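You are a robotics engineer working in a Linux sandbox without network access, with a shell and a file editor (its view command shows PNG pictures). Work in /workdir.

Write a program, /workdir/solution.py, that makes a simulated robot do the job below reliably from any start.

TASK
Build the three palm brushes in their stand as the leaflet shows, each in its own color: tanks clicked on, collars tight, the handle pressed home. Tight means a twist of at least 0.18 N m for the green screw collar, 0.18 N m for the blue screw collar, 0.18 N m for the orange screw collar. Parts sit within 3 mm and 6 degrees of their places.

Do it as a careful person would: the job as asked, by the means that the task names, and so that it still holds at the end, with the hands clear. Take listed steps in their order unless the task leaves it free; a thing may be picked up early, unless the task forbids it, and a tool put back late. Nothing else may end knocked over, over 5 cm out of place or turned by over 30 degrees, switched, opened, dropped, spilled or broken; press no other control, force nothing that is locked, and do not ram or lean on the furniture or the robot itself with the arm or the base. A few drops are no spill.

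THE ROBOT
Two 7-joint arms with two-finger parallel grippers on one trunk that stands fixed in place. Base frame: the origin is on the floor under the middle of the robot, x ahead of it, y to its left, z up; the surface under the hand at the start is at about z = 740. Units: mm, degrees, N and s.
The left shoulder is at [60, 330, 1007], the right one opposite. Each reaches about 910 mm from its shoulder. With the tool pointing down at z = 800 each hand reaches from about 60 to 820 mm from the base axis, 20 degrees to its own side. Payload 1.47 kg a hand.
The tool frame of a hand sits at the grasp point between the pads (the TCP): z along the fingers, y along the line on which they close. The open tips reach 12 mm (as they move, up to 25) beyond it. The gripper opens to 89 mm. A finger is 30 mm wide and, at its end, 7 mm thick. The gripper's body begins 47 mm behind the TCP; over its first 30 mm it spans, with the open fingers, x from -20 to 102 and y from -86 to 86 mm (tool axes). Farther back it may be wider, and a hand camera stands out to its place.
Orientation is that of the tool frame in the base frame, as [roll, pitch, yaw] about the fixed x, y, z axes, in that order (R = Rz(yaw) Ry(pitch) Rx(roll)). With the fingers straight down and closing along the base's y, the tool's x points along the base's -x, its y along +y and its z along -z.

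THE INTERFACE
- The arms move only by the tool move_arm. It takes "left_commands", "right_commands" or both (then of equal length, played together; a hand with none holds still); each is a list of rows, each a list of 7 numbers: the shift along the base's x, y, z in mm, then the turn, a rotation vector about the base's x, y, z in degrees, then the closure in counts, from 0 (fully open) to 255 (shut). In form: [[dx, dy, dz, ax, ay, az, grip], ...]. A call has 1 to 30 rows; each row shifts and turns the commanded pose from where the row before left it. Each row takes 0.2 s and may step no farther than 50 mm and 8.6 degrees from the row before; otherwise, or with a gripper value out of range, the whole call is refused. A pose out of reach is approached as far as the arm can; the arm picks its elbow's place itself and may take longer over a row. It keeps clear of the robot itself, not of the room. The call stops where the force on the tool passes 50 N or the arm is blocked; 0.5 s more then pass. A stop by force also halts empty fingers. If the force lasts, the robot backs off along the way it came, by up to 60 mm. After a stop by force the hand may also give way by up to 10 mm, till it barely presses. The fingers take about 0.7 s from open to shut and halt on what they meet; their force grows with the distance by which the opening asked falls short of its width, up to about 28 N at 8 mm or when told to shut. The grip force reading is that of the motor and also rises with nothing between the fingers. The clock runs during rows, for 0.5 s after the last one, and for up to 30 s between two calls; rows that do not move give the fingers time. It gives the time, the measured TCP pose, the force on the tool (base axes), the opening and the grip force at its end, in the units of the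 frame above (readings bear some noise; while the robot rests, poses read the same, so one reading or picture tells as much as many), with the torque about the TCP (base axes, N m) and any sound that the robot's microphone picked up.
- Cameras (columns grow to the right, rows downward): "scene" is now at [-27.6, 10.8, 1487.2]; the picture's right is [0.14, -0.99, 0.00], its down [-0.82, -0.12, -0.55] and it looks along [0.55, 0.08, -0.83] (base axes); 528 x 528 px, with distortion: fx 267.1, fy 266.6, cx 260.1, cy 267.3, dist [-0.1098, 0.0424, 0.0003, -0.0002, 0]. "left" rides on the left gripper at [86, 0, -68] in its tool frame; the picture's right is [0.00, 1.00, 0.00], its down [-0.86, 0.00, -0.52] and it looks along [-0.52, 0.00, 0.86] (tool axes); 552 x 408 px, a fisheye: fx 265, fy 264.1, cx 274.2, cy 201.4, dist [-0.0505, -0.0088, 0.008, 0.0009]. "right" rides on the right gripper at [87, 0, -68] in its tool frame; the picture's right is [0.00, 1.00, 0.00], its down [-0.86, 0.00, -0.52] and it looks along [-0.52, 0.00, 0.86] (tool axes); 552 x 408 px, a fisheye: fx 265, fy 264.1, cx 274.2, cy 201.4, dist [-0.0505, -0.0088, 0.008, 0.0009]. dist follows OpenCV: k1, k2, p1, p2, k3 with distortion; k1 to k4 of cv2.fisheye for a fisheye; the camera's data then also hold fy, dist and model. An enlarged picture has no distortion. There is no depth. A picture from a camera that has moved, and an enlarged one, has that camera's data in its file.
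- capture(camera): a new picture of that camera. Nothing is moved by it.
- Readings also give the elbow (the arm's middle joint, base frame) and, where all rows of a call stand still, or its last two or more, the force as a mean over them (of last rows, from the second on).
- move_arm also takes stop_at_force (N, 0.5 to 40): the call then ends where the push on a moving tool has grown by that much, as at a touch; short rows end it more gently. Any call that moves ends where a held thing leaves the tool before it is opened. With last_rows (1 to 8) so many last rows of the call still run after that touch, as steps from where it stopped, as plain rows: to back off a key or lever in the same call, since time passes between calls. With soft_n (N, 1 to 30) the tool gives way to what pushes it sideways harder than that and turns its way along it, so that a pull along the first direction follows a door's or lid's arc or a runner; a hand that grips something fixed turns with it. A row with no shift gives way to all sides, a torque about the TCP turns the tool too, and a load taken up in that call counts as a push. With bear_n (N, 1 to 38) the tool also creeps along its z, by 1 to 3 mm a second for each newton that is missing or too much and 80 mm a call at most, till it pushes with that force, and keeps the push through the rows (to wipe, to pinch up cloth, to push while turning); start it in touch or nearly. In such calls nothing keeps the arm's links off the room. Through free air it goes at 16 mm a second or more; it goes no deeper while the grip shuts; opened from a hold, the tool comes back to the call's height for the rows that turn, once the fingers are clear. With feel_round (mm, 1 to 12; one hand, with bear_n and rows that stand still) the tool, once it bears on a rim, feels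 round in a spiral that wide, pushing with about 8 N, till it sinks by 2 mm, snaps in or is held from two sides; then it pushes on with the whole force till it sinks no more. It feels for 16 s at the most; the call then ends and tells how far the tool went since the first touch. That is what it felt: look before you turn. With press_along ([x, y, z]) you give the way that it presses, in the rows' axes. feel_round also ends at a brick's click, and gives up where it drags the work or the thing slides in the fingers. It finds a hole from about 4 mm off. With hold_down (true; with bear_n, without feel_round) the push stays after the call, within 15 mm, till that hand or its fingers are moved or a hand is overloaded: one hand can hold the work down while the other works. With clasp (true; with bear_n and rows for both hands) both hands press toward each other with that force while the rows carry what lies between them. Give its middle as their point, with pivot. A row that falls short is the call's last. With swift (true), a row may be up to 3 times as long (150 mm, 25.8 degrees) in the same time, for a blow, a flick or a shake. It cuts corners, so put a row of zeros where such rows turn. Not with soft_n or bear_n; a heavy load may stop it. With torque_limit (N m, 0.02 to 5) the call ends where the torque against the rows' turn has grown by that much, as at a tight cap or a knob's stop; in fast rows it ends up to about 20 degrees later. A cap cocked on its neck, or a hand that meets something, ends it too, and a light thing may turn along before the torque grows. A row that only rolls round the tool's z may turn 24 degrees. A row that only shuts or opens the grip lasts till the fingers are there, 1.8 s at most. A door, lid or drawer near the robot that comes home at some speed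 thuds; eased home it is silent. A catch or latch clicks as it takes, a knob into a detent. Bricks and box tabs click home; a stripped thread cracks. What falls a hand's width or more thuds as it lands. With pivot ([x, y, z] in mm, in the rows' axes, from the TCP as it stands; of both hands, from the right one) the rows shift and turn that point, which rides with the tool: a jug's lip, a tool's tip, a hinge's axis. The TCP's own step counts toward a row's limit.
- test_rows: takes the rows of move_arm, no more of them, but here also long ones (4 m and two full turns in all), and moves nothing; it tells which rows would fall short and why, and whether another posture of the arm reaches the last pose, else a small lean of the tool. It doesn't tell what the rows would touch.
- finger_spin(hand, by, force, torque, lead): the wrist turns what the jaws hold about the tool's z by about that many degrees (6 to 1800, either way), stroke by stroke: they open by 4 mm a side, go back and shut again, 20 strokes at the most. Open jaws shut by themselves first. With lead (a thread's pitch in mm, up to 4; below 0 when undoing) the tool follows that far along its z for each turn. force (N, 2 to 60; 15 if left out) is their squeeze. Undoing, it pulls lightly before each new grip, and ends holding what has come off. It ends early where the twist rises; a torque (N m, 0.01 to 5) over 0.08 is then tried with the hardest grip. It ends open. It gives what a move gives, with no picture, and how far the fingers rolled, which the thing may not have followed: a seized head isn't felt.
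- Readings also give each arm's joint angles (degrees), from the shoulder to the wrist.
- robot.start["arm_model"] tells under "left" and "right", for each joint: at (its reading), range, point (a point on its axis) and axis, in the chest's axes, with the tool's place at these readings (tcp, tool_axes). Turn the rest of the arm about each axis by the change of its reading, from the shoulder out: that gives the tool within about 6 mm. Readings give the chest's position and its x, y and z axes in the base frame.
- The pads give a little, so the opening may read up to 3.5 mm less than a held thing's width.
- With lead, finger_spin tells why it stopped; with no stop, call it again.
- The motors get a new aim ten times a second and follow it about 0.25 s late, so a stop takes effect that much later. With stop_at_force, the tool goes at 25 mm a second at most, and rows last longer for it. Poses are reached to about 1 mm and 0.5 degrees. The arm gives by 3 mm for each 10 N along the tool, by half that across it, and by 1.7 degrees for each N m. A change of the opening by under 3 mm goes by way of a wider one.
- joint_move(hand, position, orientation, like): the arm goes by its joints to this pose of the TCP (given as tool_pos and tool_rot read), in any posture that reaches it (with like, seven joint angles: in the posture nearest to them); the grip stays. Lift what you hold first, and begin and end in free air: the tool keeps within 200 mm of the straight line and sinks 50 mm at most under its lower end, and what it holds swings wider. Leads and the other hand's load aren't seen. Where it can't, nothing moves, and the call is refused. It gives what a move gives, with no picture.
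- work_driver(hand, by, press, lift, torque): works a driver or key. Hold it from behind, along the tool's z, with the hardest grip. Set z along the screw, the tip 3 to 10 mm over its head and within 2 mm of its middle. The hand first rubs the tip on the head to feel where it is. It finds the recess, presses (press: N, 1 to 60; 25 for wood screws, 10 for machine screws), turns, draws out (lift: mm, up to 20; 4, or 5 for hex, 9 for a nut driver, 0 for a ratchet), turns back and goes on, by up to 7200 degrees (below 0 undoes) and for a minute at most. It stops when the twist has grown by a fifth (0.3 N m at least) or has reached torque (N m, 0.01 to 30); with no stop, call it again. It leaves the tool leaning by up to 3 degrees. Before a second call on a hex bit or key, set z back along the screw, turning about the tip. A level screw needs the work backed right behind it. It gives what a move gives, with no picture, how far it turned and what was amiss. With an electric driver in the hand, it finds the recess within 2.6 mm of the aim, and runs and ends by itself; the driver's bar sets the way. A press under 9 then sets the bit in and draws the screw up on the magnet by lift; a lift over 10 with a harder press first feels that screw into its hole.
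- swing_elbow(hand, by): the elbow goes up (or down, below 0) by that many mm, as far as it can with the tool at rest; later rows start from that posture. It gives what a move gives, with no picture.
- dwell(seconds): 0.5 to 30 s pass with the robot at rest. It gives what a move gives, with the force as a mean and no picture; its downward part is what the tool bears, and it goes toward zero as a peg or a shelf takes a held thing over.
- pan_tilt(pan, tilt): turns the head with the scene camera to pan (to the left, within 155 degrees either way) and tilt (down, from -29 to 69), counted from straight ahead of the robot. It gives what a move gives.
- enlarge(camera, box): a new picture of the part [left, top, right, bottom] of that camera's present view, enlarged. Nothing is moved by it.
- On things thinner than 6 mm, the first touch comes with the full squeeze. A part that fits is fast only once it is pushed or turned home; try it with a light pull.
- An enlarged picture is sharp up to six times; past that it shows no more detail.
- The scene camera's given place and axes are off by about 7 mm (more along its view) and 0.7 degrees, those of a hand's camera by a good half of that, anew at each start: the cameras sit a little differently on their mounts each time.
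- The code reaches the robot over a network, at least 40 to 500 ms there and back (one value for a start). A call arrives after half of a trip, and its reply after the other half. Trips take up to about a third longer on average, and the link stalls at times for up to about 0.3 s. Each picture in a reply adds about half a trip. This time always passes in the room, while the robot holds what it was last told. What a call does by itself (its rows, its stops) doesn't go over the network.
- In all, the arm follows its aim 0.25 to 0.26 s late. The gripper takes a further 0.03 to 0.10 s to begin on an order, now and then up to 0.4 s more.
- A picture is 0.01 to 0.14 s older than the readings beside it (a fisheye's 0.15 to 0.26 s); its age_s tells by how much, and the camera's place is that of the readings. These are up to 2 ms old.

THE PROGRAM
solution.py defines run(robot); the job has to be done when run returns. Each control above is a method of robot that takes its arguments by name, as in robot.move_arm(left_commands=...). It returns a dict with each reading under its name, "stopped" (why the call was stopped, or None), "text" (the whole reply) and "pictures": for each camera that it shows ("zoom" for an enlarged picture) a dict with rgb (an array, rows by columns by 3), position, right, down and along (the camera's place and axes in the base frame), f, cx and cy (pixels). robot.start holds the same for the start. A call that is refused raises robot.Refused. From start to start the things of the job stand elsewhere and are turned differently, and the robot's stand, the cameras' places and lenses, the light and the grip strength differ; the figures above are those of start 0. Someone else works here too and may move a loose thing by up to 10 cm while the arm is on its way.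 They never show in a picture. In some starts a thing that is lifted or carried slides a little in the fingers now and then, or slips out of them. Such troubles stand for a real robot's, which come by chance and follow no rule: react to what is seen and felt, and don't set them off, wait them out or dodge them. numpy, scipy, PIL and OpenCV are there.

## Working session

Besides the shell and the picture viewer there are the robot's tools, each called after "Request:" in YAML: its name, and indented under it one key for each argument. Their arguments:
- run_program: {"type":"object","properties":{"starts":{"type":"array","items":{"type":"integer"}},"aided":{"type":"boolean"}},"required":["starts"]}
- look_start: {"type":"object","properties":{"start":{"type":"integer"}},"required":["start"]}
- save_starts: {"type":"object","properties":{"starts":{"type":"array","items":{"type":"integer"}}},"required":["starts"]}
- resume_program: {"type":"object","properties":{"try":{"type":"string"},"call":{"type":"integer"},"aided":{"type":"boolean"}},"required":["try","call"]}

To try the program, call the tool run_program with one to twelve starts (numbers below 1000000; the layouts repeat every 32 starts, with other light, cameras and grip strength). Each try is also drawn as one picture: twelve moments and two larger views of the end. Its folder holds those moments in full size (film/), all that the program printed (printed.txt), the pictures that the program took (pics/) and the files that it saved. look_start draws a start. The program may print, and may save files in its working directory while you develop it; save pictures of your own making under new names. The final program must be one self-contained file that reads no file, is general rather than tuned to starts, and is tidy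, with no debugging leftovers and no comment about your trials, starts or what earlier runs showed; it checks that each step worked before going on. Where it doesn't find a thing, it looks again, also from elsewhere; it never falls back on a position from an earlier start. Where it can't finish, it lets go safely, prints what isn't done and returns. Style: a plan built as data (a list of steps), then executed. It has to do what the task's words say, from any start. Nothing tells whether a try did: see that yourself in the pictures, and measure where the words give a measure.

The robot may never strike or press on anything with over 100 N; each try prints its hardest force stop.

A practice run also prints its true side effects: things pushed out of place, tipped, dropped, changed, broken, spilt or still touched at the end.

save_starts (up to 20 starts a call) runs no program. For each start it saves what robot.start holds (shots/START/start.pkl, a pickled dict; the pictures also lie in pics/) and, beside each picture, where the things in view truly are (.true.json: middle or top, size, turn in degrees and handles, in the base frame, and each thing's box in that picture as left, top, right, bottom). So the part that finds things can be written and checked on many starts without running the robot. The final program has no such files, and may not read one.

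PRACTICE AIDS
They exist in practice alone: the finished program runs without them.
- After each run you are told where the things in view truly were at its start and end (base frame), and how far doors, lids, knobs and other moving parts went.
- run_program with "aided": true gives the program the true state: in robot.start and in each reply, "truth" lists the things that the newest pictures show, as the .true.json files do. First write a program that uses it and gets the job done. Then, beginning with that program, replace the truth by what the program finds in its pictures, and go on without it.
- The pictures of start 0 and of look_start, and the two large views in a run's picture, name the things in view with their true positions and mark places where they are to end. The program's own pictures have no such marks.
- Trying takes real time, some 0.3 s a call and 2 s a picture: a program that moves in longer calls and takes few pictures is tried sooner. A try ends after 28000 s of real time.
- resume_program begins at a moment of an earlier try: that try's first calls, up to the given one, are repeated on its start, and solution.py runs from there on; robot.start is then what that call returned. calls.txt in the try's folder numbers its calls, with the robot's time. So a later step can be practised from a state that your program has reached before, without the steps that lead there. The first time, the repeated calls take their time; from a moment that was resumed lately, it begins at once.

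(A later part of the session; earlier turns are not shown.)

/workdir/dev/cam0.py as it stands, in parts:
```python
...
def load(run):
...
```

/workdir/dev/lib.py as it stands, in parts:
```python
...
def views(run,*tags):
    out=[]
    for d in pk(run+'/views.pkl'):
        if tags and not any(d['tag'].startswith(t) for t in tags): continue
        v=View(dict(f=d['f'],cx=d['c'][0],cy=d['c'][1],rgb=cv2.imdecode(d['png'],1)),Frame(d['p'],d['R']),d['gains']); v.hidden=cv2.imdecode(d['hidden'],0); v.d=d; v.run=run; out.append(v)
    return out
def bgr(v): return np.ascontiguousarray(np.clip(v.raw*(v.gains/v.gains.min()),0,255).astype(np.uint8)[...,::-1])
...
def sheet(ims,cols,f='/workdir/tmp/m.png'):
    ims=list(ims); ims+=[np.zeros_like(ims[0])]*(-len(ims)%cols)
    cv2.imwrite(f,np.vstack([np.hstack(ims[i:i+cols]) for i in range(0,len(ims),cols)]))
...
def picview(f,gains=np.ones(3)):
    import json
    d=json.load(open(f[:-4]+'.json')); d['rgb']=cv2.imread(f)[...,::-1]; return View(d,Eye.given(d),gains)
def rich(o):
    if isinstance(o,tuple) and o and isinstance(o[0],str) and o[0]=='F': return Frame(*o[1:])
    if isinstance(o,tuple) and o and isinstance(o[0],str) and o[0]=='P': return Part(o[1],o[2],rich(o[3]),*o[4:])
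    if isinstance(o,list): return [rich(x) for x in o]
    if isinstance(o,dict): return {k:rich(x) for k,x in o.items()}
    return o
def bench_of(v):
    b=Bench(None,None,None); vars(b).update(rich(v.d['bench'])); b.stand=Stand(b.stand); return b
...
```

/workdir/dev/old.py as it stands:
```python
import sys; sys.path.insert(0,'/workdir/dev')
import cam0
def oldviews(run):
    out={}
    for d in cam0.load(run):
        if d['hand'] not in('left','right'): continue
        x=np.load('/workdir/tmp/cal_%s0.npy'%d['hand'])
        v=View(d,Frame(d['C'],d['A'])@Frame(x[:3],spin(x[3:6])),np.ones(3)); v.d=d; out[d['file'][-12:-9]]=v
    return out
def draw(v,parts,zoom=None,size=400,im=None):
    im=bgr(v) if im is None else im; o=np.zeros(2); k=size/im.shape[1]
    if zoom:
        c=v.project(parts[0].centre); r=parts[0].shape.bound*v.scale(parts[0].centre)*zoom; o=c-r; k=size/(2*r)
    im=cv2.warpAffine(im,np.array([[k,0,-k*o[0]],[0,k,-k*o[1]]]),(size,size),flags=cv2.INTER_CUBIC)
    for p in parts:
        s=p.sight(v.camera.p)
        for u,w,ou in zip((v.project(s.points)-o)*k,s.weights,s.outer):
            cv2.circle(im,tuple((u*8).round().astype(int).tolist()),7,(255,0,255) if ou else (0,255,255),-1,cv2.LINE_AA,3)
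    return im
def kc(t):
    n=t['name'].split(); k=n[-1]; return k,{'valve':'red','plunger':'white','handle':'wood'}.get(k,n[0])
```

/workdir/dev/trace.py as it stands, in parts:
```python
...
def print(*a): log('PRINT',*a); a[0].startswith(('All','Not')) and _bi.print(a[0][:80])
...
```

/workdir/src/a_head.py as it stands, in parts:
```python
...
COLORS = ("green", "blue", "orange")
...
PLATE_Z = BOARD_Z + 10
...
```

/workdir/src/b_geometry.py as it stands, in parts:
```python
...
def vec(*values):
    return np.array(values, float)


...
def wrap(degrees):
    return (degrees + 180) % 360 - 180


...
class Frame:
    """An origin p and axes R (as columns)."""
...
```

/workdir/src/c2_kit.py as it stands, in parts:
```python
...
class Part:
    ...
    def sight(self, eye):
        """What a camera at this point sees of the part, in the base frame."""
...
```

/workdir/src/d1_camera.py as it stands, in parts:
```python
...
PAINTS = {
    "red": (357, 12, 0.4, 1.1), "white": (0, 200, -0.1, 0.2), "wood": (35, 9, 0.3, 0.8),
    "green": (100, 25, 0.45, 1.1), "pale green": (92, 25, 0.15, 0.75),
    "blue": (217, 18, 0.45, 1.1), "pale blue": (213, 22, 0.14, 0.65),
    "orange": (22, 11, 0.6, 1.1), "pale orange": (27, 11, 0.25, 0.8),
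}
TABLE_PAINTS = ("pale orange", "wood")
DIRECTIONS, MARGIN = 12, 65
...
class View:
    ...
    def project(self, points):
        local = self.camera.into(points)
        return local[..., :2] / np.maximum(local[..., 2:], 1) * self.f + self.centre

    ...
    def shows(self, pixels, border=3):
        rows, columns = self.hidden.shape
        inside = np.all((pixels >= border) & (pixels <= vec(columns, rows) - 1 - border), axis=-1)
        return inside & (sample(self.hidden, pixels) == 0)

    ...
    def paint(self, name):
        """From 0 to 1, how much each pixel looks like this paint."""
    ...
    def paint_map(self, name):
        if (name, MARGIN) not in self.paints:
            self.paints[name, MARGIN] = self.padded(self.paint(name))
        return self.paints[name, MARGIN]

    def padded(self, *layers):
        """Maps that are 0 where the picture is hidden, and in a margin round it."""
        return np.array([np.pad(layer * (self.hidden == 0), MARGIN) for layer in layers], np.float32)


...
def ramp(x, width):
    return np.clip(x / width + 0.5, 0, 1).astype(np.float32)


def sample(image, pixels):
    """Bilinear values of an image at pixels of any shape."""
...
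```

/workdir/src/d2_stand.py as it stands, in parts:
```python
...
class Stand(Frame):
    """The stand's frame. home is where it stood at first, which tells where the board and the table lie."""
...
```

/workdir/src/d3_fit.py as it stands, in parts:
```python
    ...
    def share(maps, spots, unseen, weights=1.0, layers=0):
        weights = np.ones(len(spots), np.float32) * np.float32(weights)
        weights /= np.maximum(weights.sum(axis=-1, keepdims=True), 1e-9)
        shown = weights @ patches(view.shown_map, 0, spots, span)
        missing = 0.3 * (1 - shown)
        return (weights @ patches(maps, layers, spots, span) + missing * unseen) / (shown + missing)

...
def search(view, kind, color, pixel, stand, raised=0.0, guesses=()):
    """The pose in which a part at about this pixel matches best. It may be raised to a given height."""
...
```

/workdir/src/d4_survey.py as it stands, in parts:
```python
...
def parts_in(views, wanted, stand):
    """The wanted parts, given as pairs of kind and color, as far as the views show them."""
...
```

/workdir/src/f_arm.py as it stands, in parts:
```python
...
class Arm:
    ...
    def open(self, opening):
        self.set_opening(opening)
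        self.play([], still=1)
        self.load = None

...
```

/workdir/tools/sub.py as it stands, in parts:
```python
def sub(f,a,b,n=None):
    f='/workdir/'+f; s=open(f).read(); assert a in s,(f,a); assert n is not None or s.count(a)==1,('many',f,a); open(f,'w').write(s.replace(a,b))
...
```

View /workdir/tmp/m.png

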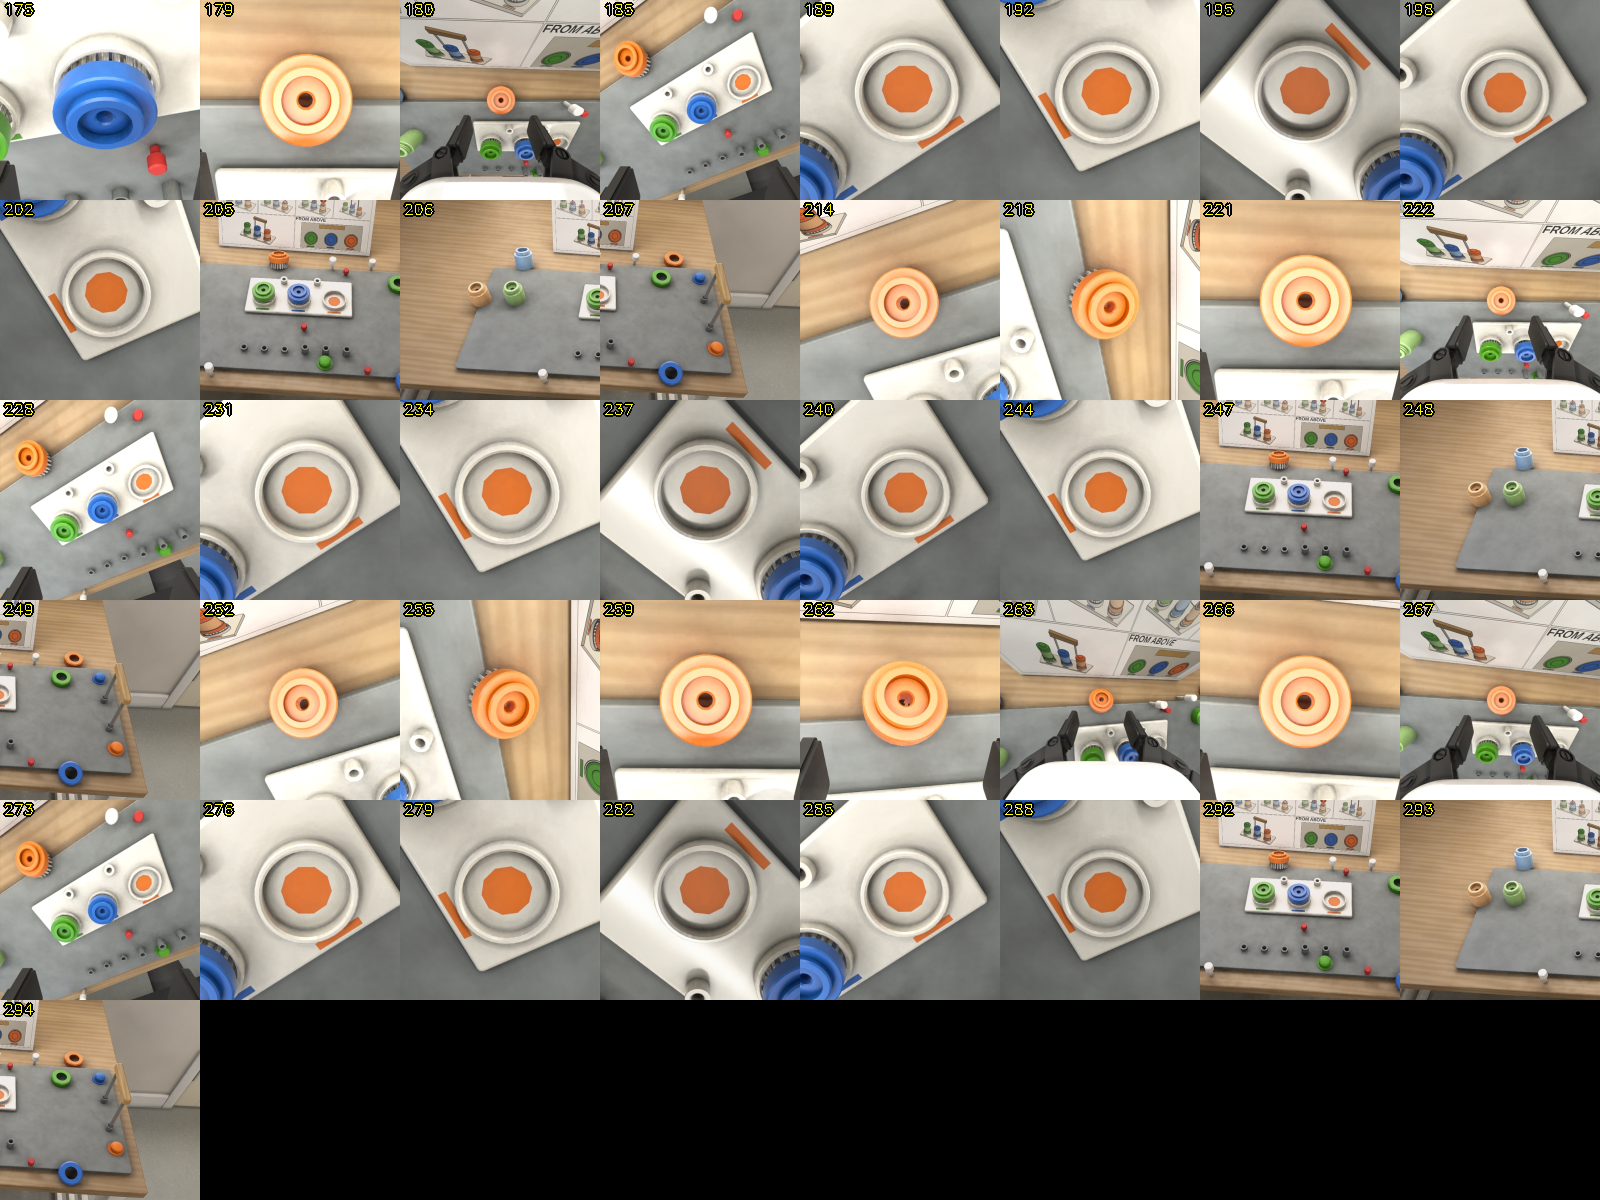

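```bash
cd /workdir && sed -n 1,95p src/d3_fit.py; sed -n 88,191p src/d1_camera.py; cat dev/lib.py; cat runs/032_start108/pics/179_zoom.json
```

```text
# ------------------------------------------------------------------ fitting parts to pictures


def drawn(view, sight):
    """The pixels of the edge points, and the direction across each edge."""
    pixels = view.project(sight.points)
    along = unit(view.project(sight.points + sight.tangents * 0.1) - pixels)
    across = along[:, ::-1] * [1, -1]
    outward = view.project(sight.points + sight.outward * 0.1) - pixels
    return pixels, across * np.where(np.sum(across * outward, axis=1, keepdims=True) < 0, -1, 1)


def nearest_edges(view, part, reach):
    """For the part's edge points, the lines in the picture on which they should lie."""
    sight = part.sight(view.camera.p)
    pixels, across = drawn(view, sight)
    span = max(reach * view.scale(part.centre), 2.0)
    steps = np.arange(-np.ceil(span) - 2, np.ceil(span) + 3)
    probes = pixels[:, None] + across[:, None] * steps[:, None]
    tone, paint = sample(view.tone, probes), sample(view.paint(part.paint), probes)
    strength = norm(tone[:, 2:] - tone[:, :-2], axis=2) / 2
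    before, here, after = strength[:, :-2], strength[:, 1:-1], strength[:, 2:]
    leaving = (paint[:, :-4] - paint[:, 4:]) * sight.rimmed[:, None]
    merit = (np.sqrt(here) * (here >= before) * (here > after) * np.exp(leaving)
             * np.exp(-(steps[2:-2] / span) ** 2 * 1.5))
    best = np.arange(len(pixels)), merit.argmax(axis=1)
    before, here, after = before[best], here[best], after[best]
    offset = steps[2:-2][best[1]] + (after - before) / np.maximum(4 * here - 2 * before - 2 * after, 1e-6)
    weights = sight.weights * here ** 2 / (here ** 2 + view.grain ** 2) * view.shows(pixels)
    good = (merit[best] > 0) & (weights > 0)
    return sight.points[good], across[good], (np.sum(pixels * across, axis=1) + offset)[good], weights[good]


def fit(view, part, *rules, reaches=(3, 2, 1.2, 0.7, 0.5)):
    """Move a part till its edges lie on those of the picture. Rules give further misses to keep small."""
    for reach in reaches:
        points, across, lines, weights = nearest_edges(view, part, reach)
        if len(points) < 8:
            break
        start, local, scale = part, part.frame.into(points), view.scale(part.centre)
        blur = max(0.5 / scale, 0.12)

        def moved(x):
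            return start.at(start.frame.turned(x[3:], start.centre).shifted(x[:3]))

        def misses(x):
            there = moved(x)
            gaps = (np.sum(view.project(there.frame.out(local)) * across, axis=1) - lines) / scale
            return np.concatenate([gaps, x / 10] + [np.ravel(rule(there)) for rule in rules])

        here, slope, x = misses(np.zeros(6)), slopes(misses, np.zeros(6)), np.zeros(6)
        trust = np.ones(len(here))
        for softness in (1, 0.5, 0.3):
            gaps = (here + slope @ x)[:len(points)]
            trust[:len(points)] = 30 * weights / blur ** 2 / (1 + (gaps / max(softness * reach, blur)) ** 2) ** 2
            x = -np.linalg.solve(slope.T * trust @ slope, slope.T * trust @ here)
        part = moved(x)
    return part


def scores(view, part, span=0):
    """From 0 to 1, how well the part matches when shifted by up to span steps of two pixels each way."""
    sight = part.sight(view.camera.p)
    pixels, across = drawn(view, sight)
    facing = np.arctan2(across[:, 1], across[:, 0])

    def share(maps, spots, unseen, weights=1.0, layers=0):
        weights = np.ones(len(spots), np.float32) * np.float32(weights)
        weights /= np.maximum(weights.sum(axis=-1, keepdims=True), 1e-9)
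        shown = weights @ patches(view.shown_map, 0, spots, span)
        missing = 0.3 * (1 - shown)
        return (weights @ patches(maps, layers, spots, span) + missing * unseen) / (shown + missing)

    layers = np.round(facing / np.pi * DIRECTIONS).astype(int) % DIRECTIONS + DIRECTIONS * sight.outer
    sectors = np.cos(facing - np.arange(4)[:, None] * np.pi / 4) ** 4
    edges = share(view.edge_maps, pixels, 0.2, sectors * sight.weights, layers)
    paint = view.paint_map(part.paint)
    body = share(paint, view.project(sight.body), 0.7)
    score = (edges.mean(axis=0) + edges.min(axis=0)) / 2 * (0.2 + 0.8 * np.minimum(body / 0.75, 1))
    if part.shows_from is None and part.paint not in TABLE_PAINTS:  # its paint must end where it ends
        rim = pixels + across * max(2.5, 1.5 * view.scale(part.centre))
        bare = len(sight.bare) / (len(sight.bare) + len(sight.body))
        score *= 1 - 0.6 * share(paint, rim[sight.rimmed], 0, sight.weights[sight.rimmed])
        score *= 1 - bare * share(paint, view.project(sight.bare), 0)
    return score


def pointing(axis, within):
    return lambda part: np.degrees(part.frame.axis - axis) / within


def bottom_at(z, within=0.1):
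    return lambda part: (part.bottom - z) / within


        """The picture on a scale where steps count alike in light and in shade."""
        return np.log(self.rgb + 0.15)

    @cached_property
    def gradient(self):
        """Strength and direction of the edge at each pixel."""
        dx, dy = (cv2.Sobel(self.tone, cv2.CV_32F, *order, scale=1 / 8) for order in ((1, 0), (0, 1)))
        xx, yy, xy = (np.sum(product, axis=2) for product in (dx * dx, dy * dy, dx * dy))
        return np.sqrt(np.hypot(xx - yy, 2 * xy)), np.arctan2(2 * xy, xx - yy) / 2

    @cached_property
    def grain(self):
        return max(0.012, 2.5 * float(np.median(self.gradient[0])))

    @cached_property
    def edge_maps(self):
        """For faint and for bold edges, and for each direction: whether one runs nearby, from 0 to 1."""
        strength, direction = self.gradient
        crest = strength / cv2.dilate(strength + 1e-6, np.ones((5, 5)))
        facing = [np.minimum(1.5 * crest, 1) * cv2.pow(np.cos(direction - np.pi * i / DIRECTIONS), 14)
                  for i in range(DIRECTIONS)]
        return self.padded(*(cv2.dilate(way * strength ** 2 / (strength ** 2 + least ** 2), CROSS)
                             for least in (self.grain, self.grain + 0.02) for way in facing))

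    @cached_property
    def shown_map(self):
        return self.padded(np.float32(1))

    def paint_map(self, name):
        if (name, MARGIN) not in self.paints:
            self.paints[name, MARGIN] = self.padded(self.paint(name))
        return self.paints[name, MARGIN]

    def padded(self, *layers):
        """Maps that are 0 where the picture is hidden, and in a margin round it."""
        return np.array([np.pad(layer * (self.hidden == 0), MARGIN) for layer in layers], np.float32)


def patches(maps, layers, pixels, span):
    """The values of padded maps round each pixel: every second one, span of them each way."""
    windows = np.lib.stride_tricks.sliding_window_view(maps, (4 * span + 1,) * 2, axis=(1, 2))[..., ::2, ::2]
    x, y = np.clip(np.round(pixels).astype(int) + MARGIN - 2 * span, 0, np.array(windows.shape[2:0:-1]) - 1).T
    return windows[layers, y, x].reshape(len(pixels), (2 * span + 1) ** 2)


def cover(image, pixels, value, margin):
    """Fill the hull of these pixels, and a margin round it."""
    hull = cv2.convexHull(np.clip(pixels, -5000, 5000).astype(np.int32))
    cv2.fillConvexPoly(image, hull, value)
    cv2.polylines(image, [hull], True, value, 2 * margin + 1)


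def ramp(x, width):
    return np.clip(x / width + 0.5, 0, 1).astype(np.float32)


def sample(image, pixels):
    """Bilinear values of an image at pixels of any shape."""
    pixels = np.asarray(pixels, np.float32)
    if pixels.size == 0:
        return np.zeros(pixels.shape[:-1] + image.shape[2:], image.dtype)
    grid = pixels.reshape(len(pixels) if pixels.ndim > 1 else 1, -1, 2)
    values = cv2.remap(image, grid, None, cv2.INTER_LINEAR, borderMode=cv2.BORDER_REPLICATE)
    return values.reshape(pixels.shape[:-1] + image.shape[2:])


class Eye:
    """A camera, with the correction of its given place and of its color cast."""

    def __init__(self, link, name, lens):
        self.link, self.name, self.lens = link, name, lens
        self.correction = Frame(np.zeros(3))    # in the camera's axes
        self.offset = np.zeros(3)               # in the base's axes
        self.gains = np.ones(3)

    @staticmethod
    def given(picture):
        axes = np.array([picture["right"], picture["down"], picture["along"]]).T
        return Frame(picture["position"], Rotation.from_matrix(axes).as_matrix())

    def pixel(self, local):
        """Where points given in the camera's axes lie in its plain picture."""
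        lens = self.lens
        flat = local[:, :2] / np.maximum(local[:, 2:], 1)
        r = np.maximum(norm(flat, axis=1, keepdims=True), 1e-9)
        k = lens.get("dist", np.zeros(4))
        if lens.get("model") == "fisheye":
            a = np.arctan(r)
            flat = flat / r * a * (1 + k[0] * a ** 2 + k[1] * a ** 4 + k[2] * a ** 6 + k[3] * a ** 8)
        else:
            flat = flat * (1 + k[0] * r ** 2 + k[1] * r ** 4)
        return flat * vec(lens["f"], lens.get("fy", lens["f"])) + vec(lens["cx"], lens["cy"])

    def look(self, camera, point, radius):
        """An enlarged view of what lies within radius of a point, the camera being about here."""
        local = camera.into(point)
        pixels = self.pixel(local + radius * np.array([[1, 0, 0], [-1, 0, 0], [0, 1, 0], [0, -1, 0]]))
        rows, columns = np.shape(self.lens["rgb"])[:2]
        low, high = pixels.min(axis=0), pixels.max(axis=0)
        half = np.clip((high - low).max() / 2, columns / 13, min(rows, columns) / 2)
        middle = np.clip((low + high) / 2, half, vec(columns, rows) - half)
        box = np.r_[middle - half, middle + half].round().astype(int).tolist()
        picture = self.link("enlarge", camera=self.name, box=box)["pictures"]["zoom"]
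        return View(picture, self.given(picture).shifted(self.offset) @ self.correction, self.gains)
import glob,pickle,sys,time
for _f in sorted(glob.glob('/workdir/src/*.py')): exec(compile(open(_f).read(),_f,'exec'))
np.set_printoptions(precision=1,suppress=True,linewidth=200)
def pk(f):
    out=[]
    with open(f,'rb') as h:
        while True:
            try: out.append(pickle.load(h))
            except EOFError: return out
def views(run,*tags):
    out=[]
    for d in pk(run+'/views.pkl'):
        if tags and not any(d['tag'].startswith(t) for t in tags): continue
        v=View(dict(f=d['f'],cx=d['c'][0],cy=d['c'][1],rgb=cv2.imdecode(d['png'],1)),Frame(d['p'],d['R']),d['gains']); v.hidden=cv2.imdecode(d['hidden'],0); v.d=d; v.run=run; out.append(v)
    return out
def bgr(v): return np.ascontiguousarray(np.clip(v.raw*(v.gains/v.gains.min()),0,255).astype(np.uint8)[...,::-1])
def label(im,s,y=12):
    cv2.putText(im,s,(3,y),0,.42,(0,0,0),3); cv2.putText(im,s,(3,y),0,.42,(0,255,255),1); return im
def sheet(ims,cols,f='/workdir/tmp/m.png'):
    ims=list(ims); ims+=[np.zeros_like(ims[0])]*(-len(ims)%cols)
    cv2.imwrite(f,np.vstack([np.hstack(ims[i:i+cols]) for i in range(0,len(ims),cols)]))
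exec(open('/workdir/dev/old.py').read())
def picview(f,gains=np.ones(3)):
    import json
    d=json.load(open(f[:-4]+'.json')); d['rgb']=cv2.imread(f)[...,::-1]; return View(d,Eye.given(d),gains)
def rich(o):
    if isinstance(o,tuple) and o and isinstance(o[0],str) and o[0]=='F': return Frame(*o[1:])
    if isinstance(o,tuple) and o and isinstance(o[0],str) and o[0]=='P': return Part(o[1],o[2],rich(o[3]),*o[4:])
    if isinstance(o,list): return [rich(x) for x in o]
    if isinstance(o,dict): return {k:rich(x) for k,x in o.items()}
    return o
def bench_of(v):
    b=Bench(None,None,None); vars(b).update(rich(v.d['bench'])); b.stand=Stand(b.stand); return b
class Replay:
    class Refused(Exception): pass
    def test_rows(s,**k): return dict(text='')
def job_at(run,n):
    run='/workdir/runs/'+run; r=Replay(); r.start=pickle.load(open(run+'/first.pkl','rb')); job=Job(r)
    st=rich([s for k,s in pk(run+'/states.pkl') if k<=n][-1]); job.scout.bench=Bench(None,None,None); vars(job.bench).update(st['bench']); job.bench.stand=Stand(job.bench.stand)
    job.link.readings=[c['r'] for c in pk(run+'/calls.pkl') if c['n']<=n and 'left_tool_pos' in c['r']][-1]
    for a in job.arms: a.aim=a.tool
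    for e,x in zip([a.eye for a in job.arms]+[job.scout.head],st['eyes']): e.correction,e.offset,e.gains=x
    return job
{"position": [765.5, 109.4, 928.0], "right": [-0.0031, -1.0, -0.0027], "down": [-0.8953, 0.0015, 0.4454], "along": [-0.4454, 0.0038, -0.8953], "f": 790.8, "cx": 264.1, "cy": 282.6, "age_s": 0.229}
```

```bash
cd /workdir && cat > tmp/glare.py <<'EOF'
exec(open('/workdir/dev/lib.py').read())
import json
stand=Stand(Frame([559,45.5,0]))
ims=[]
for n in (179,221,259,262,266,214,218):
    v=picview(f'/workdir/runs/032_start108/pics/{n}_zoom.png')
    c=vec(686,108,767)
    p=search(v,'head','orange',v.project(c),stand)
    s=p.sight(v.camera.p); px=v.project(s.body)
    raw=sample(v.raw,px); h,sa,va=(sample(x,px) for x in v.hsv)
    print(n,round(p.score,2),p.centre,round(p.tilt),'paint',sample(v.paint('orange'),px).mean().round(2),'raw',np.quantile(raw,[.1,.5,.9],axis=0).ravel(),'h',np.quantile(h,[.1,.5,.9]),'s',100*np.quantile(sa,[.1,.5,.9]))
    ims.append(draw(v,[p],None,300,bgr(v)))
    ims.append(cv2.resize(cv2.cvtColor((v.paint('orange')*255).astype(np.uint8),cv2.COLOR_GRAY2BGR),(300,300)))
sheet(ims,4)
EOF
python3 tmp/glare.py; cat dev/seatstat.py; ls dev tools; du -sh runs; df -h /workdir | tail -1
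```

```text
179 0.46 [693.9 104.2 776.2] 127 paint 0.45 raw [250.3 158.5  78.7 255.  184.  115.  255.  239.2 187.6] h [27.6 30.  46.3] s [26.3 53.9 67. ]
221 0.23 [685.6 104.2 766.2] 138 paint 0.44 raw [247.  160.6  81.8 255.  171.   99.  255.  237.8 186.4] h [26.7 31.1 45.2] s [27.1 60.4 65.3]
259 0.72 [691.9 104.4 777.6] 145 paint 0.82 raw [242.6 135.8  59.2 245.  151.   72.  247.4 166.2  84.8] h [25.2 27.6 30.1] s [62.8 68.5 74.2]
262 0.34 [694.5  96.3 751.4] 160 paint 0.86 raw [236.  114.6  19.8 253.5 155.5  57.  255.  170.   99.5] h [24.9 28.  29.7] s [61.  78.2 89.4]
266 0.2 [687.9 102.4 765.7] 22 paint 0.09 raw [250.8 166.8 101.6 255.  212.  160.  255.  237.8 188.4] h [21.8 33.1 44.7] s [26.2 37.2 57.7]
214 0.23 [686.1 103.9 765.7] 22 paint 0.12 raw [247.6 160.8  95.3 255.  196.5 147.5 255.  225.  173.4] h [20.2 28.8 37.6] s [31.9 42.3 60.5]
218 0.59 [690.2 106.8 766.5] 25 paint 0.52 raw [220.6  99.4  22.3 254.  174.5  98.  255.  210.  132.6] h [23.3 29.3 37.4] s [48.1 60.1 86.8]
exec(open('/workdir/dev/lib.py').read())
from collections import defaultdict
S=defaultdict(list)
def tr(v,p):
    T=[t for t in v.d['truth'] or [] if kc(t)==(p.kind,p.color)]
    t=min(T,key=lambda t:norm(p.centre-t['centre']),default=None)
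    return t if t and norm(p.centre-t['centre'])<15 else None
for run in sys.argv[1:]:
    for v in views('/workdir/runs/'+run,'seated','held'):
        seat=rich(v.d['part'])
        if v.d['tag']=='seated':
            seat=seat.shifted(UP*(seat.fitting.seat-seat.bottom)) if seat.kind=='collar' and seat.bottom>840 else seat
            p=track(v,seat.showing_from(seat.fitting.shows),4,pointing(UP,1.5),bottom_at(seat.bottom))
            q=scored(v,fit(v,p,pointing(UP,6),bottom_at(seat.bottom,5),reaches=(2,1.2,.7,.5)))
            t=tr(v,seat)
            row=[p.score*10,q.score*10,q.centre[2]-seat.centre[2],q.tilt]
            S['seated',seat.kind].append(row)
            if seat.kind=='collar' or p.score<.6: print(run,v.d['n'],seat,np.array(row),t and (t['centre'],t['tilt']))
        else:
            tool=rich(v.d['tool']); p=in_fingers(v,tool,seat); t=tr(v,p)
            if t:
                e=(p.centre-t['centre'])@tool.R; S['held',p.kind].append([p.score*10,*e,*(p.centre-t['centre'])])
                if norm(e)>1.5: print(run,v.d['n'],p,e,p.score)
for k in sorted(S):
    a=np.array(S[k]); print(k,len(a),'mean',a.mean(0),'min',a.min(0),'max',a.max(0))
dev:
base0.py
cal0.py
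cam0.py
chaos.py
collect1.py
held2.py
heldstat.py
hfit.py
hook.py
jm.py
lib.py
mock.py
mock_handle.py
old.py
prof0.py
resume.txt
seatstat.py
t.py
th.py
th2.py
tight1.py
tight2.py
tight3.py
trace.py
ts.py
vprof.py

tools:
aim.py
build.sh
calls.py
endcheck.py
ev.sh
lg.sh
margins.py
mk.sh
mont.py
pics.py
show.py
sub.py
truth.py
6.1G	runs
/dev/vda        252G  7.6G   74G  10% /
```

View /workdir/tmp/m.png

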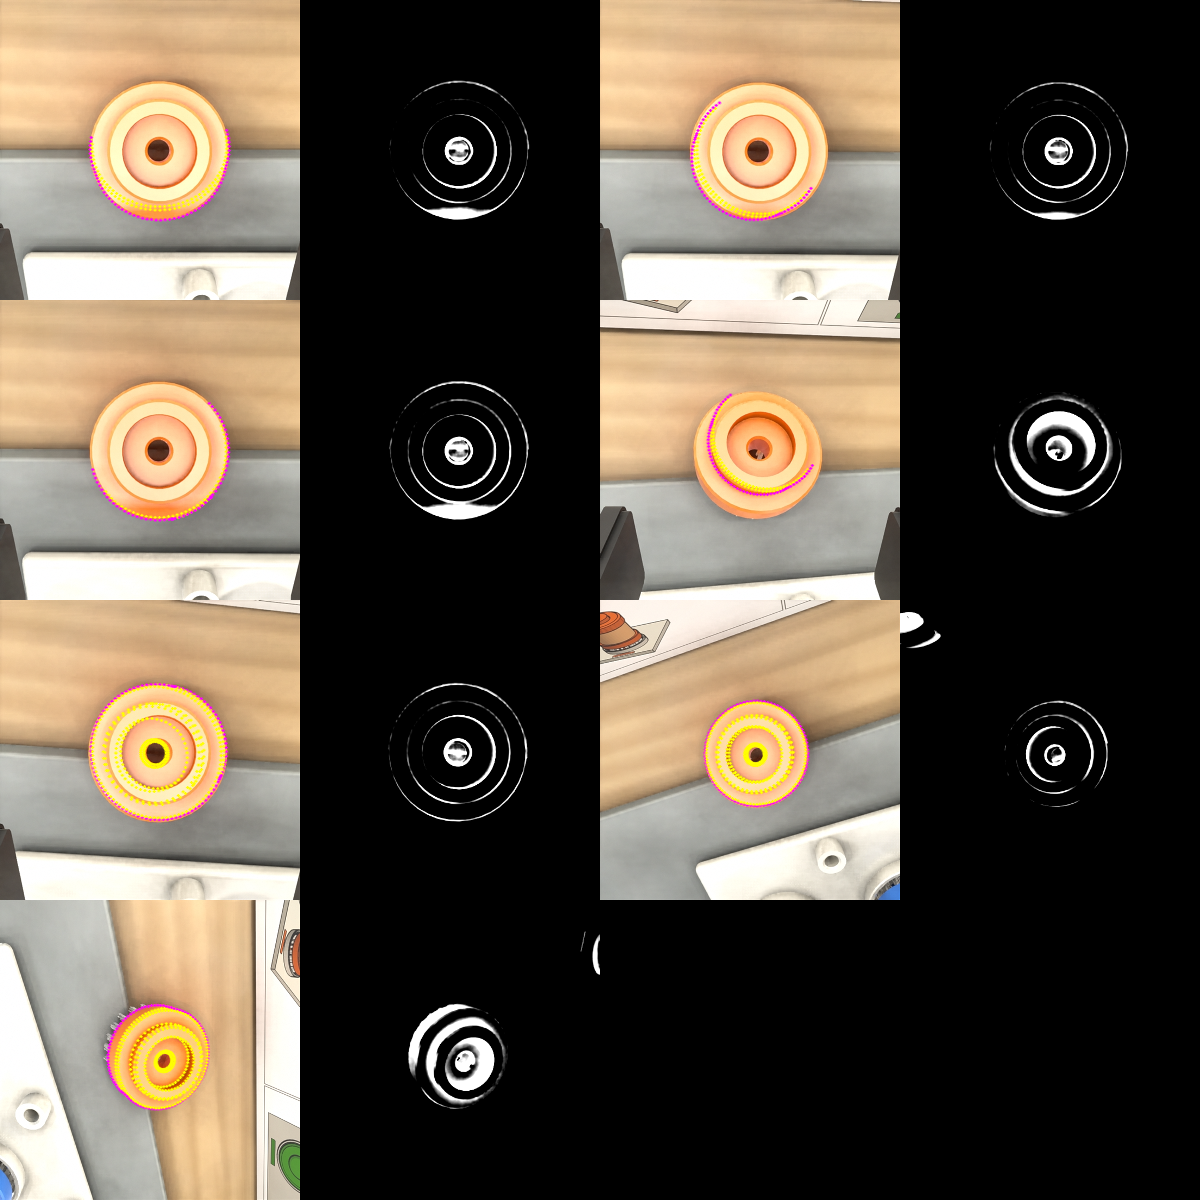

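```bash
cd /workdir && nproc && cp -r src tmp/src_bak7 && python3 - <<'EOF'
exec(open('tools/sub.py').read())
import inspect
print(open('tools/sub.py').read())
EOF
grep -n "paint_map\|\.paint(" src/*.py; cat dev/ts.py; ls -la runs/*/views.pkl | awk '{print $5/1e6, $9}' | tail -50 | tr '\n' ';'
```

```text
2
def sub(f,a,b,n=None):
    f='/workdir/'+f; s=open(f).read(); assert a in s,(f,a); assert n is not None or s.count(a)==1,('many',f,a); open(f,'w').write(s.replace(a,b))
def between(f,a,b,new):
    f='/workdir/'+f; s=open(f).read(); i=s.index(a); j=s.index(b,i+1) if b else len(s); open(f,'w').write(s[:i]+new+s[j:])

src/d1_camera.py:116:    def paint_map(self, name):
src/d1_camera.py:118:            self.paints[name, MARGIN] = self.padded(self.paint(name))
src/d3_fit.py:20:    tone, paint = sample(view.tone, probes), sample(view.paint(part.paint), probes)
src/d3_fit.py:77:    paint = view.paint_map(part.paint)
src/d4_survey.py:35:    found = view.paint(paint) * (off_table < 15) * (view.hidden == 0)
exec(open('/workdir/dev/lib.py').read())
sys.path.insert(0,'tools'); from truth import truth
W=[(k,c) for k in('head','tank','button','collar') for c in COLORS]+3*[('valve','red'),('plunger','white')]
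ims=[]
_so=sort_out
def sort_out(a,b): S.extend(a); return _so(a,b)
for r in sys.argv[1:]:
    vs=views('runs/015_start'+r,'scene'); vs[0].gains=vs[1].gains
    st,o=stand_in(vs[0]); t0=time.time(); lf=leaflet_in(vs[3],st); print(st.into(lf.p),lf.yaw,time.time()-t0)
    h=Part('handle','wood',st@Frame([-38,-344,752])); h=scored(vs[2],fit(vs[2],best_shift(vs[2],h,15),bottom_at(752),pointing(UP,3))); print('handle',st.into(h.frame.p),h.tilt,h.score)
    S=[]
    for v in vs[:3]:
        v.hide(lf.out(lattice([0],[-210,210],[0,297])[:,:3]))
        for pc in h.shape.pieces: v.hide(h.frame.out(pc.rings.reshape(-1,3)),2)
    P=parts_in(vs[:3],W,st); print(len(P),time.time()-t0)
    T=truth(r); dd=[]
    for p in P:
        tt=[t for t in T if kc(t)==(p.kind,p.color)]
        t=min(tt,key=lambda t:norm(p.centre-t['centre'])) if tt else None
        (p.score<.8 or not t or abs(p.tilt-t["tilt"])>6 or abs(p.centre[2]-t["centre"][2])>3) and dd.append(f"{p} {p.score:.2f} {p.tilt:.0f}/{t and int(t['tilt'])} {t and (p.centre-t['centre']).round().astype(int)}")
    print('; '.join(dd))
    print('REJ',[(str(p),round(p.score,2),[str(q) for q in P if q.overlaps(p)] or st.into(p.centre).round().tolist()) for p in S if not any(q.overlaps(p) and str(q)==str(p) for q in P)])
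    ims+=[label(draw(max(vs[:3],key=lambda v:-abs(v.project(p.centre)-264).max()),[p],1.5,200),f"{p} {p.score:.2f}") for p in P[-8:]]
sheet(ims,8)
31.7938 runs/021_start11/views.pkl;34.1621 runs/021_start39/views.pkl;37.9007 runs/021_start8/views.pkl;40.3778 runs/022_start0/views.pkl;46.1184 runs/022_start10/views.pkl;60.1921 runs/022_start11/views.pkl;43.4475 runs/022_start13/views.pkl;38.8405 runs/022_start3/views.pkl;37.9218 runs/022_start5/views.pkl;83.984 runs/023_start1/views.pkl;57.1243 runs/023_start2/views.pkl;91.8575 runs/023_start4/views.pkl;59.5844 runs/023_start6/views.pkl;50.771 runs/023_start9/views.pkl;37.5719 runs/024_start11/views.pkl;35.6756 runs/024_start12/views.pkl;35.8901 runs/024_start14/views.pkl;38.7401 runs/024_start33/views.pkl;37.0654 runs/024_start34/views.pkl;37.7752 runs/024_start41/views.pkl;33.1955 runs/024_start47/views.pkl;34.2668 runs/024_start6/views.pkl;40.3899 runs/025_start11/views.pkl;34.7858 runs/025_start12/views.pkl;37.3533 runs/025_start14/views.pkl;38.0474 runs/025_start33/views.pkl;35.2198 runs/025_start41/views.pkl;40.7351 runs/025_start6/views.pkl;46.2102 runs/026_start65/views.pkl;74.3263 runs/026_start66/views.pkl;73.2283 runs/026_start68/views.pkl;270.388 runs/026_start70/views.pkl;167.519 runs/026_start71/views.pkl;64.2781 runs/026_start73/views.pkl;67.8448 runs/028_start100/views.pkl;41.1386 runs/028_start101/views.pkl;35.6938 runs/028_start103/views.pkl;35.5865 runs/028_start105/views.pkl;39.0874 runs/028_start96/views.pkl;43.2434 runs/028_start99/views.pkl;4.63362 runs/029_start100/views.pkl;3.66081 runs/030_start100/views.pkl;40.3168 runs/031_start102/views.pkl;43.7957 runs/031_start104/views.pkl;43.7422 runs/031_start106/views.pkl;43.7539 runs/031_start107/views.pkl;46.388 runs/031_start109/views.pkl;36.9306 runs/031_start111/views.pkl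;35.5815 runs/031_start97/views.pkl;34.782 runs/031_start98/views.pkl;
```

```bash
cd /workdir && cat > dev/paintstat.py <<'EOF'
exec(open('/workdir/dev/lib.py').read())
rows=[]
for run in sorted(glob.glob('/workdir/runs/0[23][1258]_*')):
    for v in views(run,'examine','held','seated'):
        p=rich(v.d.get('found'))
        if p is None or p.kind in('handle',): continue
        T=[t for t in v.d['truth'] or [] if kc(t)==(p.kind,p.color) and norm(p.centre-t['centre'])<2.5]
        if not T and p.score<.6: continue
        px=v.project(p.sight(v.camera.p).body); px=px[v.shows(px)]
        if len(px)<10: continue
        rows.append((run[-14:],v.d['n'],v.d['tag'],str(p),p.paint,p.score,sample(v.paint(p.paint),px),np.array([sample(x,px) for x in v.hsv]).T))
pickle.dump(rows,open('/workdir/tmp/paintstat.pkl','wb'))
EOF
time python3 dev/paintstat.py; python3 - <<'EOF'
import pickle,numpy as np
np.set_printoptions(precision=2,suppress=True,linewidth=200)
R=pickle.load(open('/workdir/tmp/paintstat.pkl','rb'))
for paint in sorted({r[4] for r in R}):
    rs=[r for r in R if r[4]==paint]; b=np.array([r[6].mean() for r in rs])
    print(paint,len(rs),np.quantile(b,[0,.02,.1,.5]))
    for r in sorted(rs,key=lambda r:r[6].mean())[:3]:
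        bad=r[7][r[6]<.5]
        if r[6].mean()<.7: print('    ',r[:4],round(r[5],2),r[6].mean().round(2),np.quantile(bad,[.15,.5,.85],axis=0).T.ravel())
EOF
```

```text
Traceback (most recent call last):
  File "/workdir/dev/paintstat.py", line 4, in <module>
    for v in views(run,'examine','held','seated'):
             ~~~~~^^^^^^^^^^^^^^^^^^^^^^^^^^^^^^^
  File "<string>", line 12, in views
  File "<string>", line 6, in pk
FileNotFoundError: [Errno 2] No such file or directory: '/workdir/runs/032_start108/views.pkl'

real	0m55.317s
user	0m53.320s
sys	0m2.990s
Traceback (most recent call last):
  File "<stdin>", line 3, in <module>
FileNotFoundError: [Errno 2] No such file or directory: '/workdir/tmp/paintstat.pkl'
```

```bash
cd /workdir && sed -i "s#for run in sorted(glob.glob('/workdir/runs/0\[23\]\[1258\]_\*')):#for run in sorted(f[:-10] for f in glob.glob('/workdir/runs/0[23][1258]_*/views.pkl')):#" dev/paintstat.py && time python3 dev/paintstat.py; python3 - <<'EOF'
import pickle,numpy as np
np.set_printoptions(precision=2,suppress=True,linewidth=200)
R=pickle.load(open('/workdir/tmp/paintstat.pkl','rb'))
for paint in sorted({r[4] for r in R}):
    rs=[r for r in R if r[4]==paint]; b=np.array([r[6].mean() for r in rs])
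    print(paint,len(rs),np.quantile(b,[0,.02,.1,.5]))
    for r in sorted(rs,key=lambda r:r[6].mean())[:4]:
        bad=r[7][r[6]<.5]
        if r[6].mean()<.7: print('    ',r[:4],round(r[5],2),r[6].mean().round(2),np.quantile(bad,[.15,.5,.85],axis=0).T.ravel())
EOF
```

```text
blue 375 [0.54 0.65 0.82 0.94]
     ('ns/025_start41', 416, 'held', 'blue collar') 0.55 0.54 [225.76 229.19 233.14   0.18   0.26   0.37   0.67   0.77   0.88]
     ('s/031_start107', 670, 'held', 'blue collar') 0.57 0.57 [222.34 225.22 239.57   0.1    0.29   0.4    0.75   0.86   0.94]
     ('s/031_start111', 436, 'held', 'blue collar') 0.56 0.58 [224.96 225.9  228.64   0.19   0.3    0.37   0.7    0.74   0.83]
     ('ns/025_start11', 615, 'held', 'blue collar') 0.55 0.58 [223.71 226.45 241.12   0.12   0.33   0.43   0.67   0.72   0.79]
green 375 [0.42 0.63 0.8  0.96]
     ('s/028_start105', 86, 'examine', 'green head') 0.57 0.42 [96.33 97.33 98.2   0.33  0.38  0.41  0.67  0.71  0.79]
     ('ns/025_start11', 595, 'held', 'green collar') 0.55 0.52 [76.34 81.35 90.3   0.14  0.19  0.29  0.73  0.76  0.78]
     ('s/031_start107', 646, 'held', 'green collar') 0.53 0.52 [81.79 84.48 88.09  0.18  0.21  0.26  0.59  0.75  0.83]
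     ('ns/022_start11', 664, 'held', 'green collar') 0.54 0.53 [74.45 80.7  88.55  0.15  0.2   0.29  0.75  0.78  0.81]
orange 337 [0.48 0.63 0.73 0.92]
     ('ns/022_start13', 522, 'examine', 'orange collar') 0.69 0.48 [19.67 20.06 20.66  0.5   0.54  0.56  1.    1.    1.  ]
     ('ns/022_start13', 461, 'held', 'orange button') 0.37 0.59 [18.38 18.72 19.51  0.48  0.5   0.54  0.7   0.77  0.81]
     ('s/028_start103', 512, 'held', 'orange collar') 0.61 0.59 [19.16 20.42 21.34  0.4   0.46  0.56  0.9   0.97  1.  ]
     ('s/031_start111', 465, 'seated', 'orange collar') 0.61 0.61 [14.18 18.12 19.85  0.27  0.45  0.57  0.92  0.96  0.97]
pale blue 109 [0.63 0.71 0.8  0.95]
     ('ns/025_start33', 259, 'seated', 'blue tank') 0.65 0.63 [178.36 182.66 218.59   0.03   0.06   0.11   0.76   1.     1.  ]
     ('ns/031_start97', 234, 'seated', 'blue tank') 0.76 0.68 [180.01 182.63 189.27   0.11   0.14   0.17   1.     1.     1.  ]
pale green 107 [0.54 0.77 0.96 0.99]
     ('s/031_start106', 222, 'examine', 'green tank') 0.73 0.54 [60.13 63.68 66.57  0.15  0.4   0.41  0.49  0.5   0.82]
pale orange 79 [0.49 0.53 0.74 0.96]
     ('s/031_start107', 404, 'examine', 'orange tank') 0.65 0.49 [43.53 55.08 57.48  0.06  0.15  0.24  1.    1.    1.  ]
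     ('s/031_start107', 425, 'examine', 'orange tank') 0.67 0.5 [38.59 43.55 49.99  0.08  0.16  0.27  0.98  0.98  0.98]
     ('uns/021_start8', 299, 'examine', 'orange tank') 0.85 0.55 [44.71 54.72 60.    0.18  0.22  0.28  1.    1.    1.  ]
     ('ns/025_start33', 280, 'seated', 'orange tank') 0.71 0.66 [39.96 51.81 59.35  0.24  0.29  0.37  1.    1.    1.  ]
red 343 [0.69 0.97 0.99 1.  ]
     ('ns/021_start11', 212, 'held', 'red valve') 0.68 0.69 [225.42 351.59 353.87   0.27   0.3    0.36   0.58   0.72   0.81]
white 312 [0.45 0.59 0.68 0.84]
     ('ns/022_start13', 337, 'held', 'white plunger') 0.48 0.45 [ 24.05  37.15 220.26   0.03   0.05   0.08   0.41   0.49   0.57]
     ('s/031_start106', 397, 'held', 'white plunger') 0.51 0.5 [ 14.11  24.67 316.2    0.03   0.05   0.08   0.29   0.43   0.51]
     ('ns/022_start10', 465, 'seated', 'white plunger') 0.73 0.55 [28.16 28.9  29.65  0.26  0.32  0.37  0.3   0.47  0.69]
     ('ns/021_start39', 316, 'seated', 'white plunger') 0.69 0.56 [212.79 216.51 223.7    0.08   0.11   0.14   0.27   0.43   0.47]
real	0m52.634s
user	0m51.127s
sys	0m2.773s
```

```bash
cd /workdir && cat > dev/exstat.py <<'EOF'
# exstat.py OUT [src]: rerun search on all kept examine views, and parts_in on the first survey views
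import sys
_l=open('/workdir/dev/lib.py').read()
if len(sys.argv)>2: _l=_l.replace('/workdir/src/',sys.argv[2]+'/')
exec(_l)
cv2.setNumThreads(1)
rows={}
def tr(v,p):
    T=[t for t in v.d['truth'] or [] if kc(t)==(p.kind,p.color)]
    t=min(T,key=lambda t:norm(p.centre-t['centre']),default=None)
    return t and (np.array(t['centre']),t['tilt'])
for run in sorted(f[:-10] for f in glob.glob('/workdir/runs/0[23][258]_*/views.pkl')+glob.glob('/workdir/runs/031_*/views.pkl')):
    V=views(run,'examine','survey')
    S=[v for v in V if v.d['tag']=='survey'][:3]; b=bench_of(S[0])
    W=[(k,c) for k in('head','tank','button','collar') for c in COLORS]+3*[('valve','red'),('plunger','white')]
    rows[run[14:],'survey']=[(str(p),p.score,p.centre,p.tilt,tr(S[0],p)) for p in parts_in(S,W,b.stand)]
    while V:
        v=V.pop()
        if v.d['tag']!='examine': continue
        part=rich(v.d['part'])
        if not part.shape.round: continue
        raised=part.bottom if part.bottom>PLATE_Z+3 else 0
        p=search(v,part.kind,part.color,v.project(part.centre),bench_of(v).stand,raised,[part.frame])
        rows[run[14:],v.d['n']]=[(str(p),p.score,p.centre,p.tilt,tr(v,part))]
    pickle.dump(rows,open(sys.argv[1],'wb'))
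EOF
python3 - <<'EOF'
exec(open('tools/sub.py').read())
sub('src/d1_camera.py','''    @cached_property
    def tone(self):''','''    def sheen(self, name):
        """From 0 to 1, how much each pixel looks like this paint under glare, which pales it and shifts its hue."""
        (hue, saturation, value), (middle, tolerance, *_) = self.hsv, PAINTS[name]
        tolerance = tolerance + 18 * ramp(value - 0.95, 0.06)
        return ramp(tolerance - np.abs(wrap(hue - middle)), 4) * ramp(value - 0.6, 0.1) * ramp(saturation - 0.2, 0.1)

    @cached_property
    def tone(self):''')
sub('src/d1_camera.py','''    def paint_map(self, name):
        if (name, MARGIN) not in self.paints:
            self.paints[name, MARGIN] = self.padded(self.paint(name))
''','''    def paint_maps(self, name):
        """Where the paint shows plainly, and where it may also be under glare."""
        if (name, MARGIN) not in self.paints:
            sheen = 0.6 * self.sheen(name) * (name != "white")
            self.paints[name, MARGIN] = self.padded(self.paint(name), np.maximum(self.paint(name), sheen))
''')
sub('src/d3_fit.py','''    paint = view.paint_map(part.paint)
    body = share(paint, view.project(sight.body), 0.7)
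''','''    paint, loose = view.paint_maps(part.paint), part.shows_from is None
    body = share(paint, view.project(sight.body), 0.7, layers=int(loose))
''')
sub('src/d3_fit.py','''    if part.shows_from is None and part.paint not in TABLE_PAINTS:  # its paint''','''    if loose and part.paint not in TABLE_PAINTS:    # its paint''')
sub('src/d3_fit.py','''share(paint, view.project(sight.bare), 0)''','''share(paint, view.project(sight.bare), 0, layers=1)''')
EOF
python3 tmp/glare.py | cut -c1-60
export OMP_NUM_THREADS=1 OPENBLAS_NUM_THREADS=1
(time python3 dev/exstat.py tmp/ex_old.pkl /workdir/tmp/src_bak7) > tmp/ex_old.log 2>&1 &
(time python3 dev/exstat.py tmp/ex_new.pkl) > tmp/ex_new.log 2>&1 &
sleep 500; cat tmp/ex_old.log tmp/ex_new.log; ls -la tmp/ex_*.pkl
```

```text
179 0.66 [686.6 102.8 766.4] 25 paint 0.05 raw [253.  186.5 
221 0.67 [686.3 103.6 766.6] 26 paint 0.04 raw [253.1 187.1 
259 0.73 [686.5 104.  767.4] 29 paint 0.11 raw [253.1 173.5 
262 0.63 [685.9 103.7 766.7] 26 paint 0.26 raw [210.4 101.8 
266 0.73 [686.1 103.3 767.5] 30 paint 0.05 raw [249.5 172.5 
214 0.78 [685.  104.  766.7] 26 paint 0.11 raw [244.2 161.4 
218 0.77 [690.2 106.8 766.5] 25 paint 0.52 raw [220.6  99.4 
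-rw-r--r-- 1 agent agent 113073 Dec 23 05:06 tmp/ex_new.pkl
-rw-r--r-- 1 agent agent 107182 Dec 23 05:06 tmp/ex_old.pkl
```

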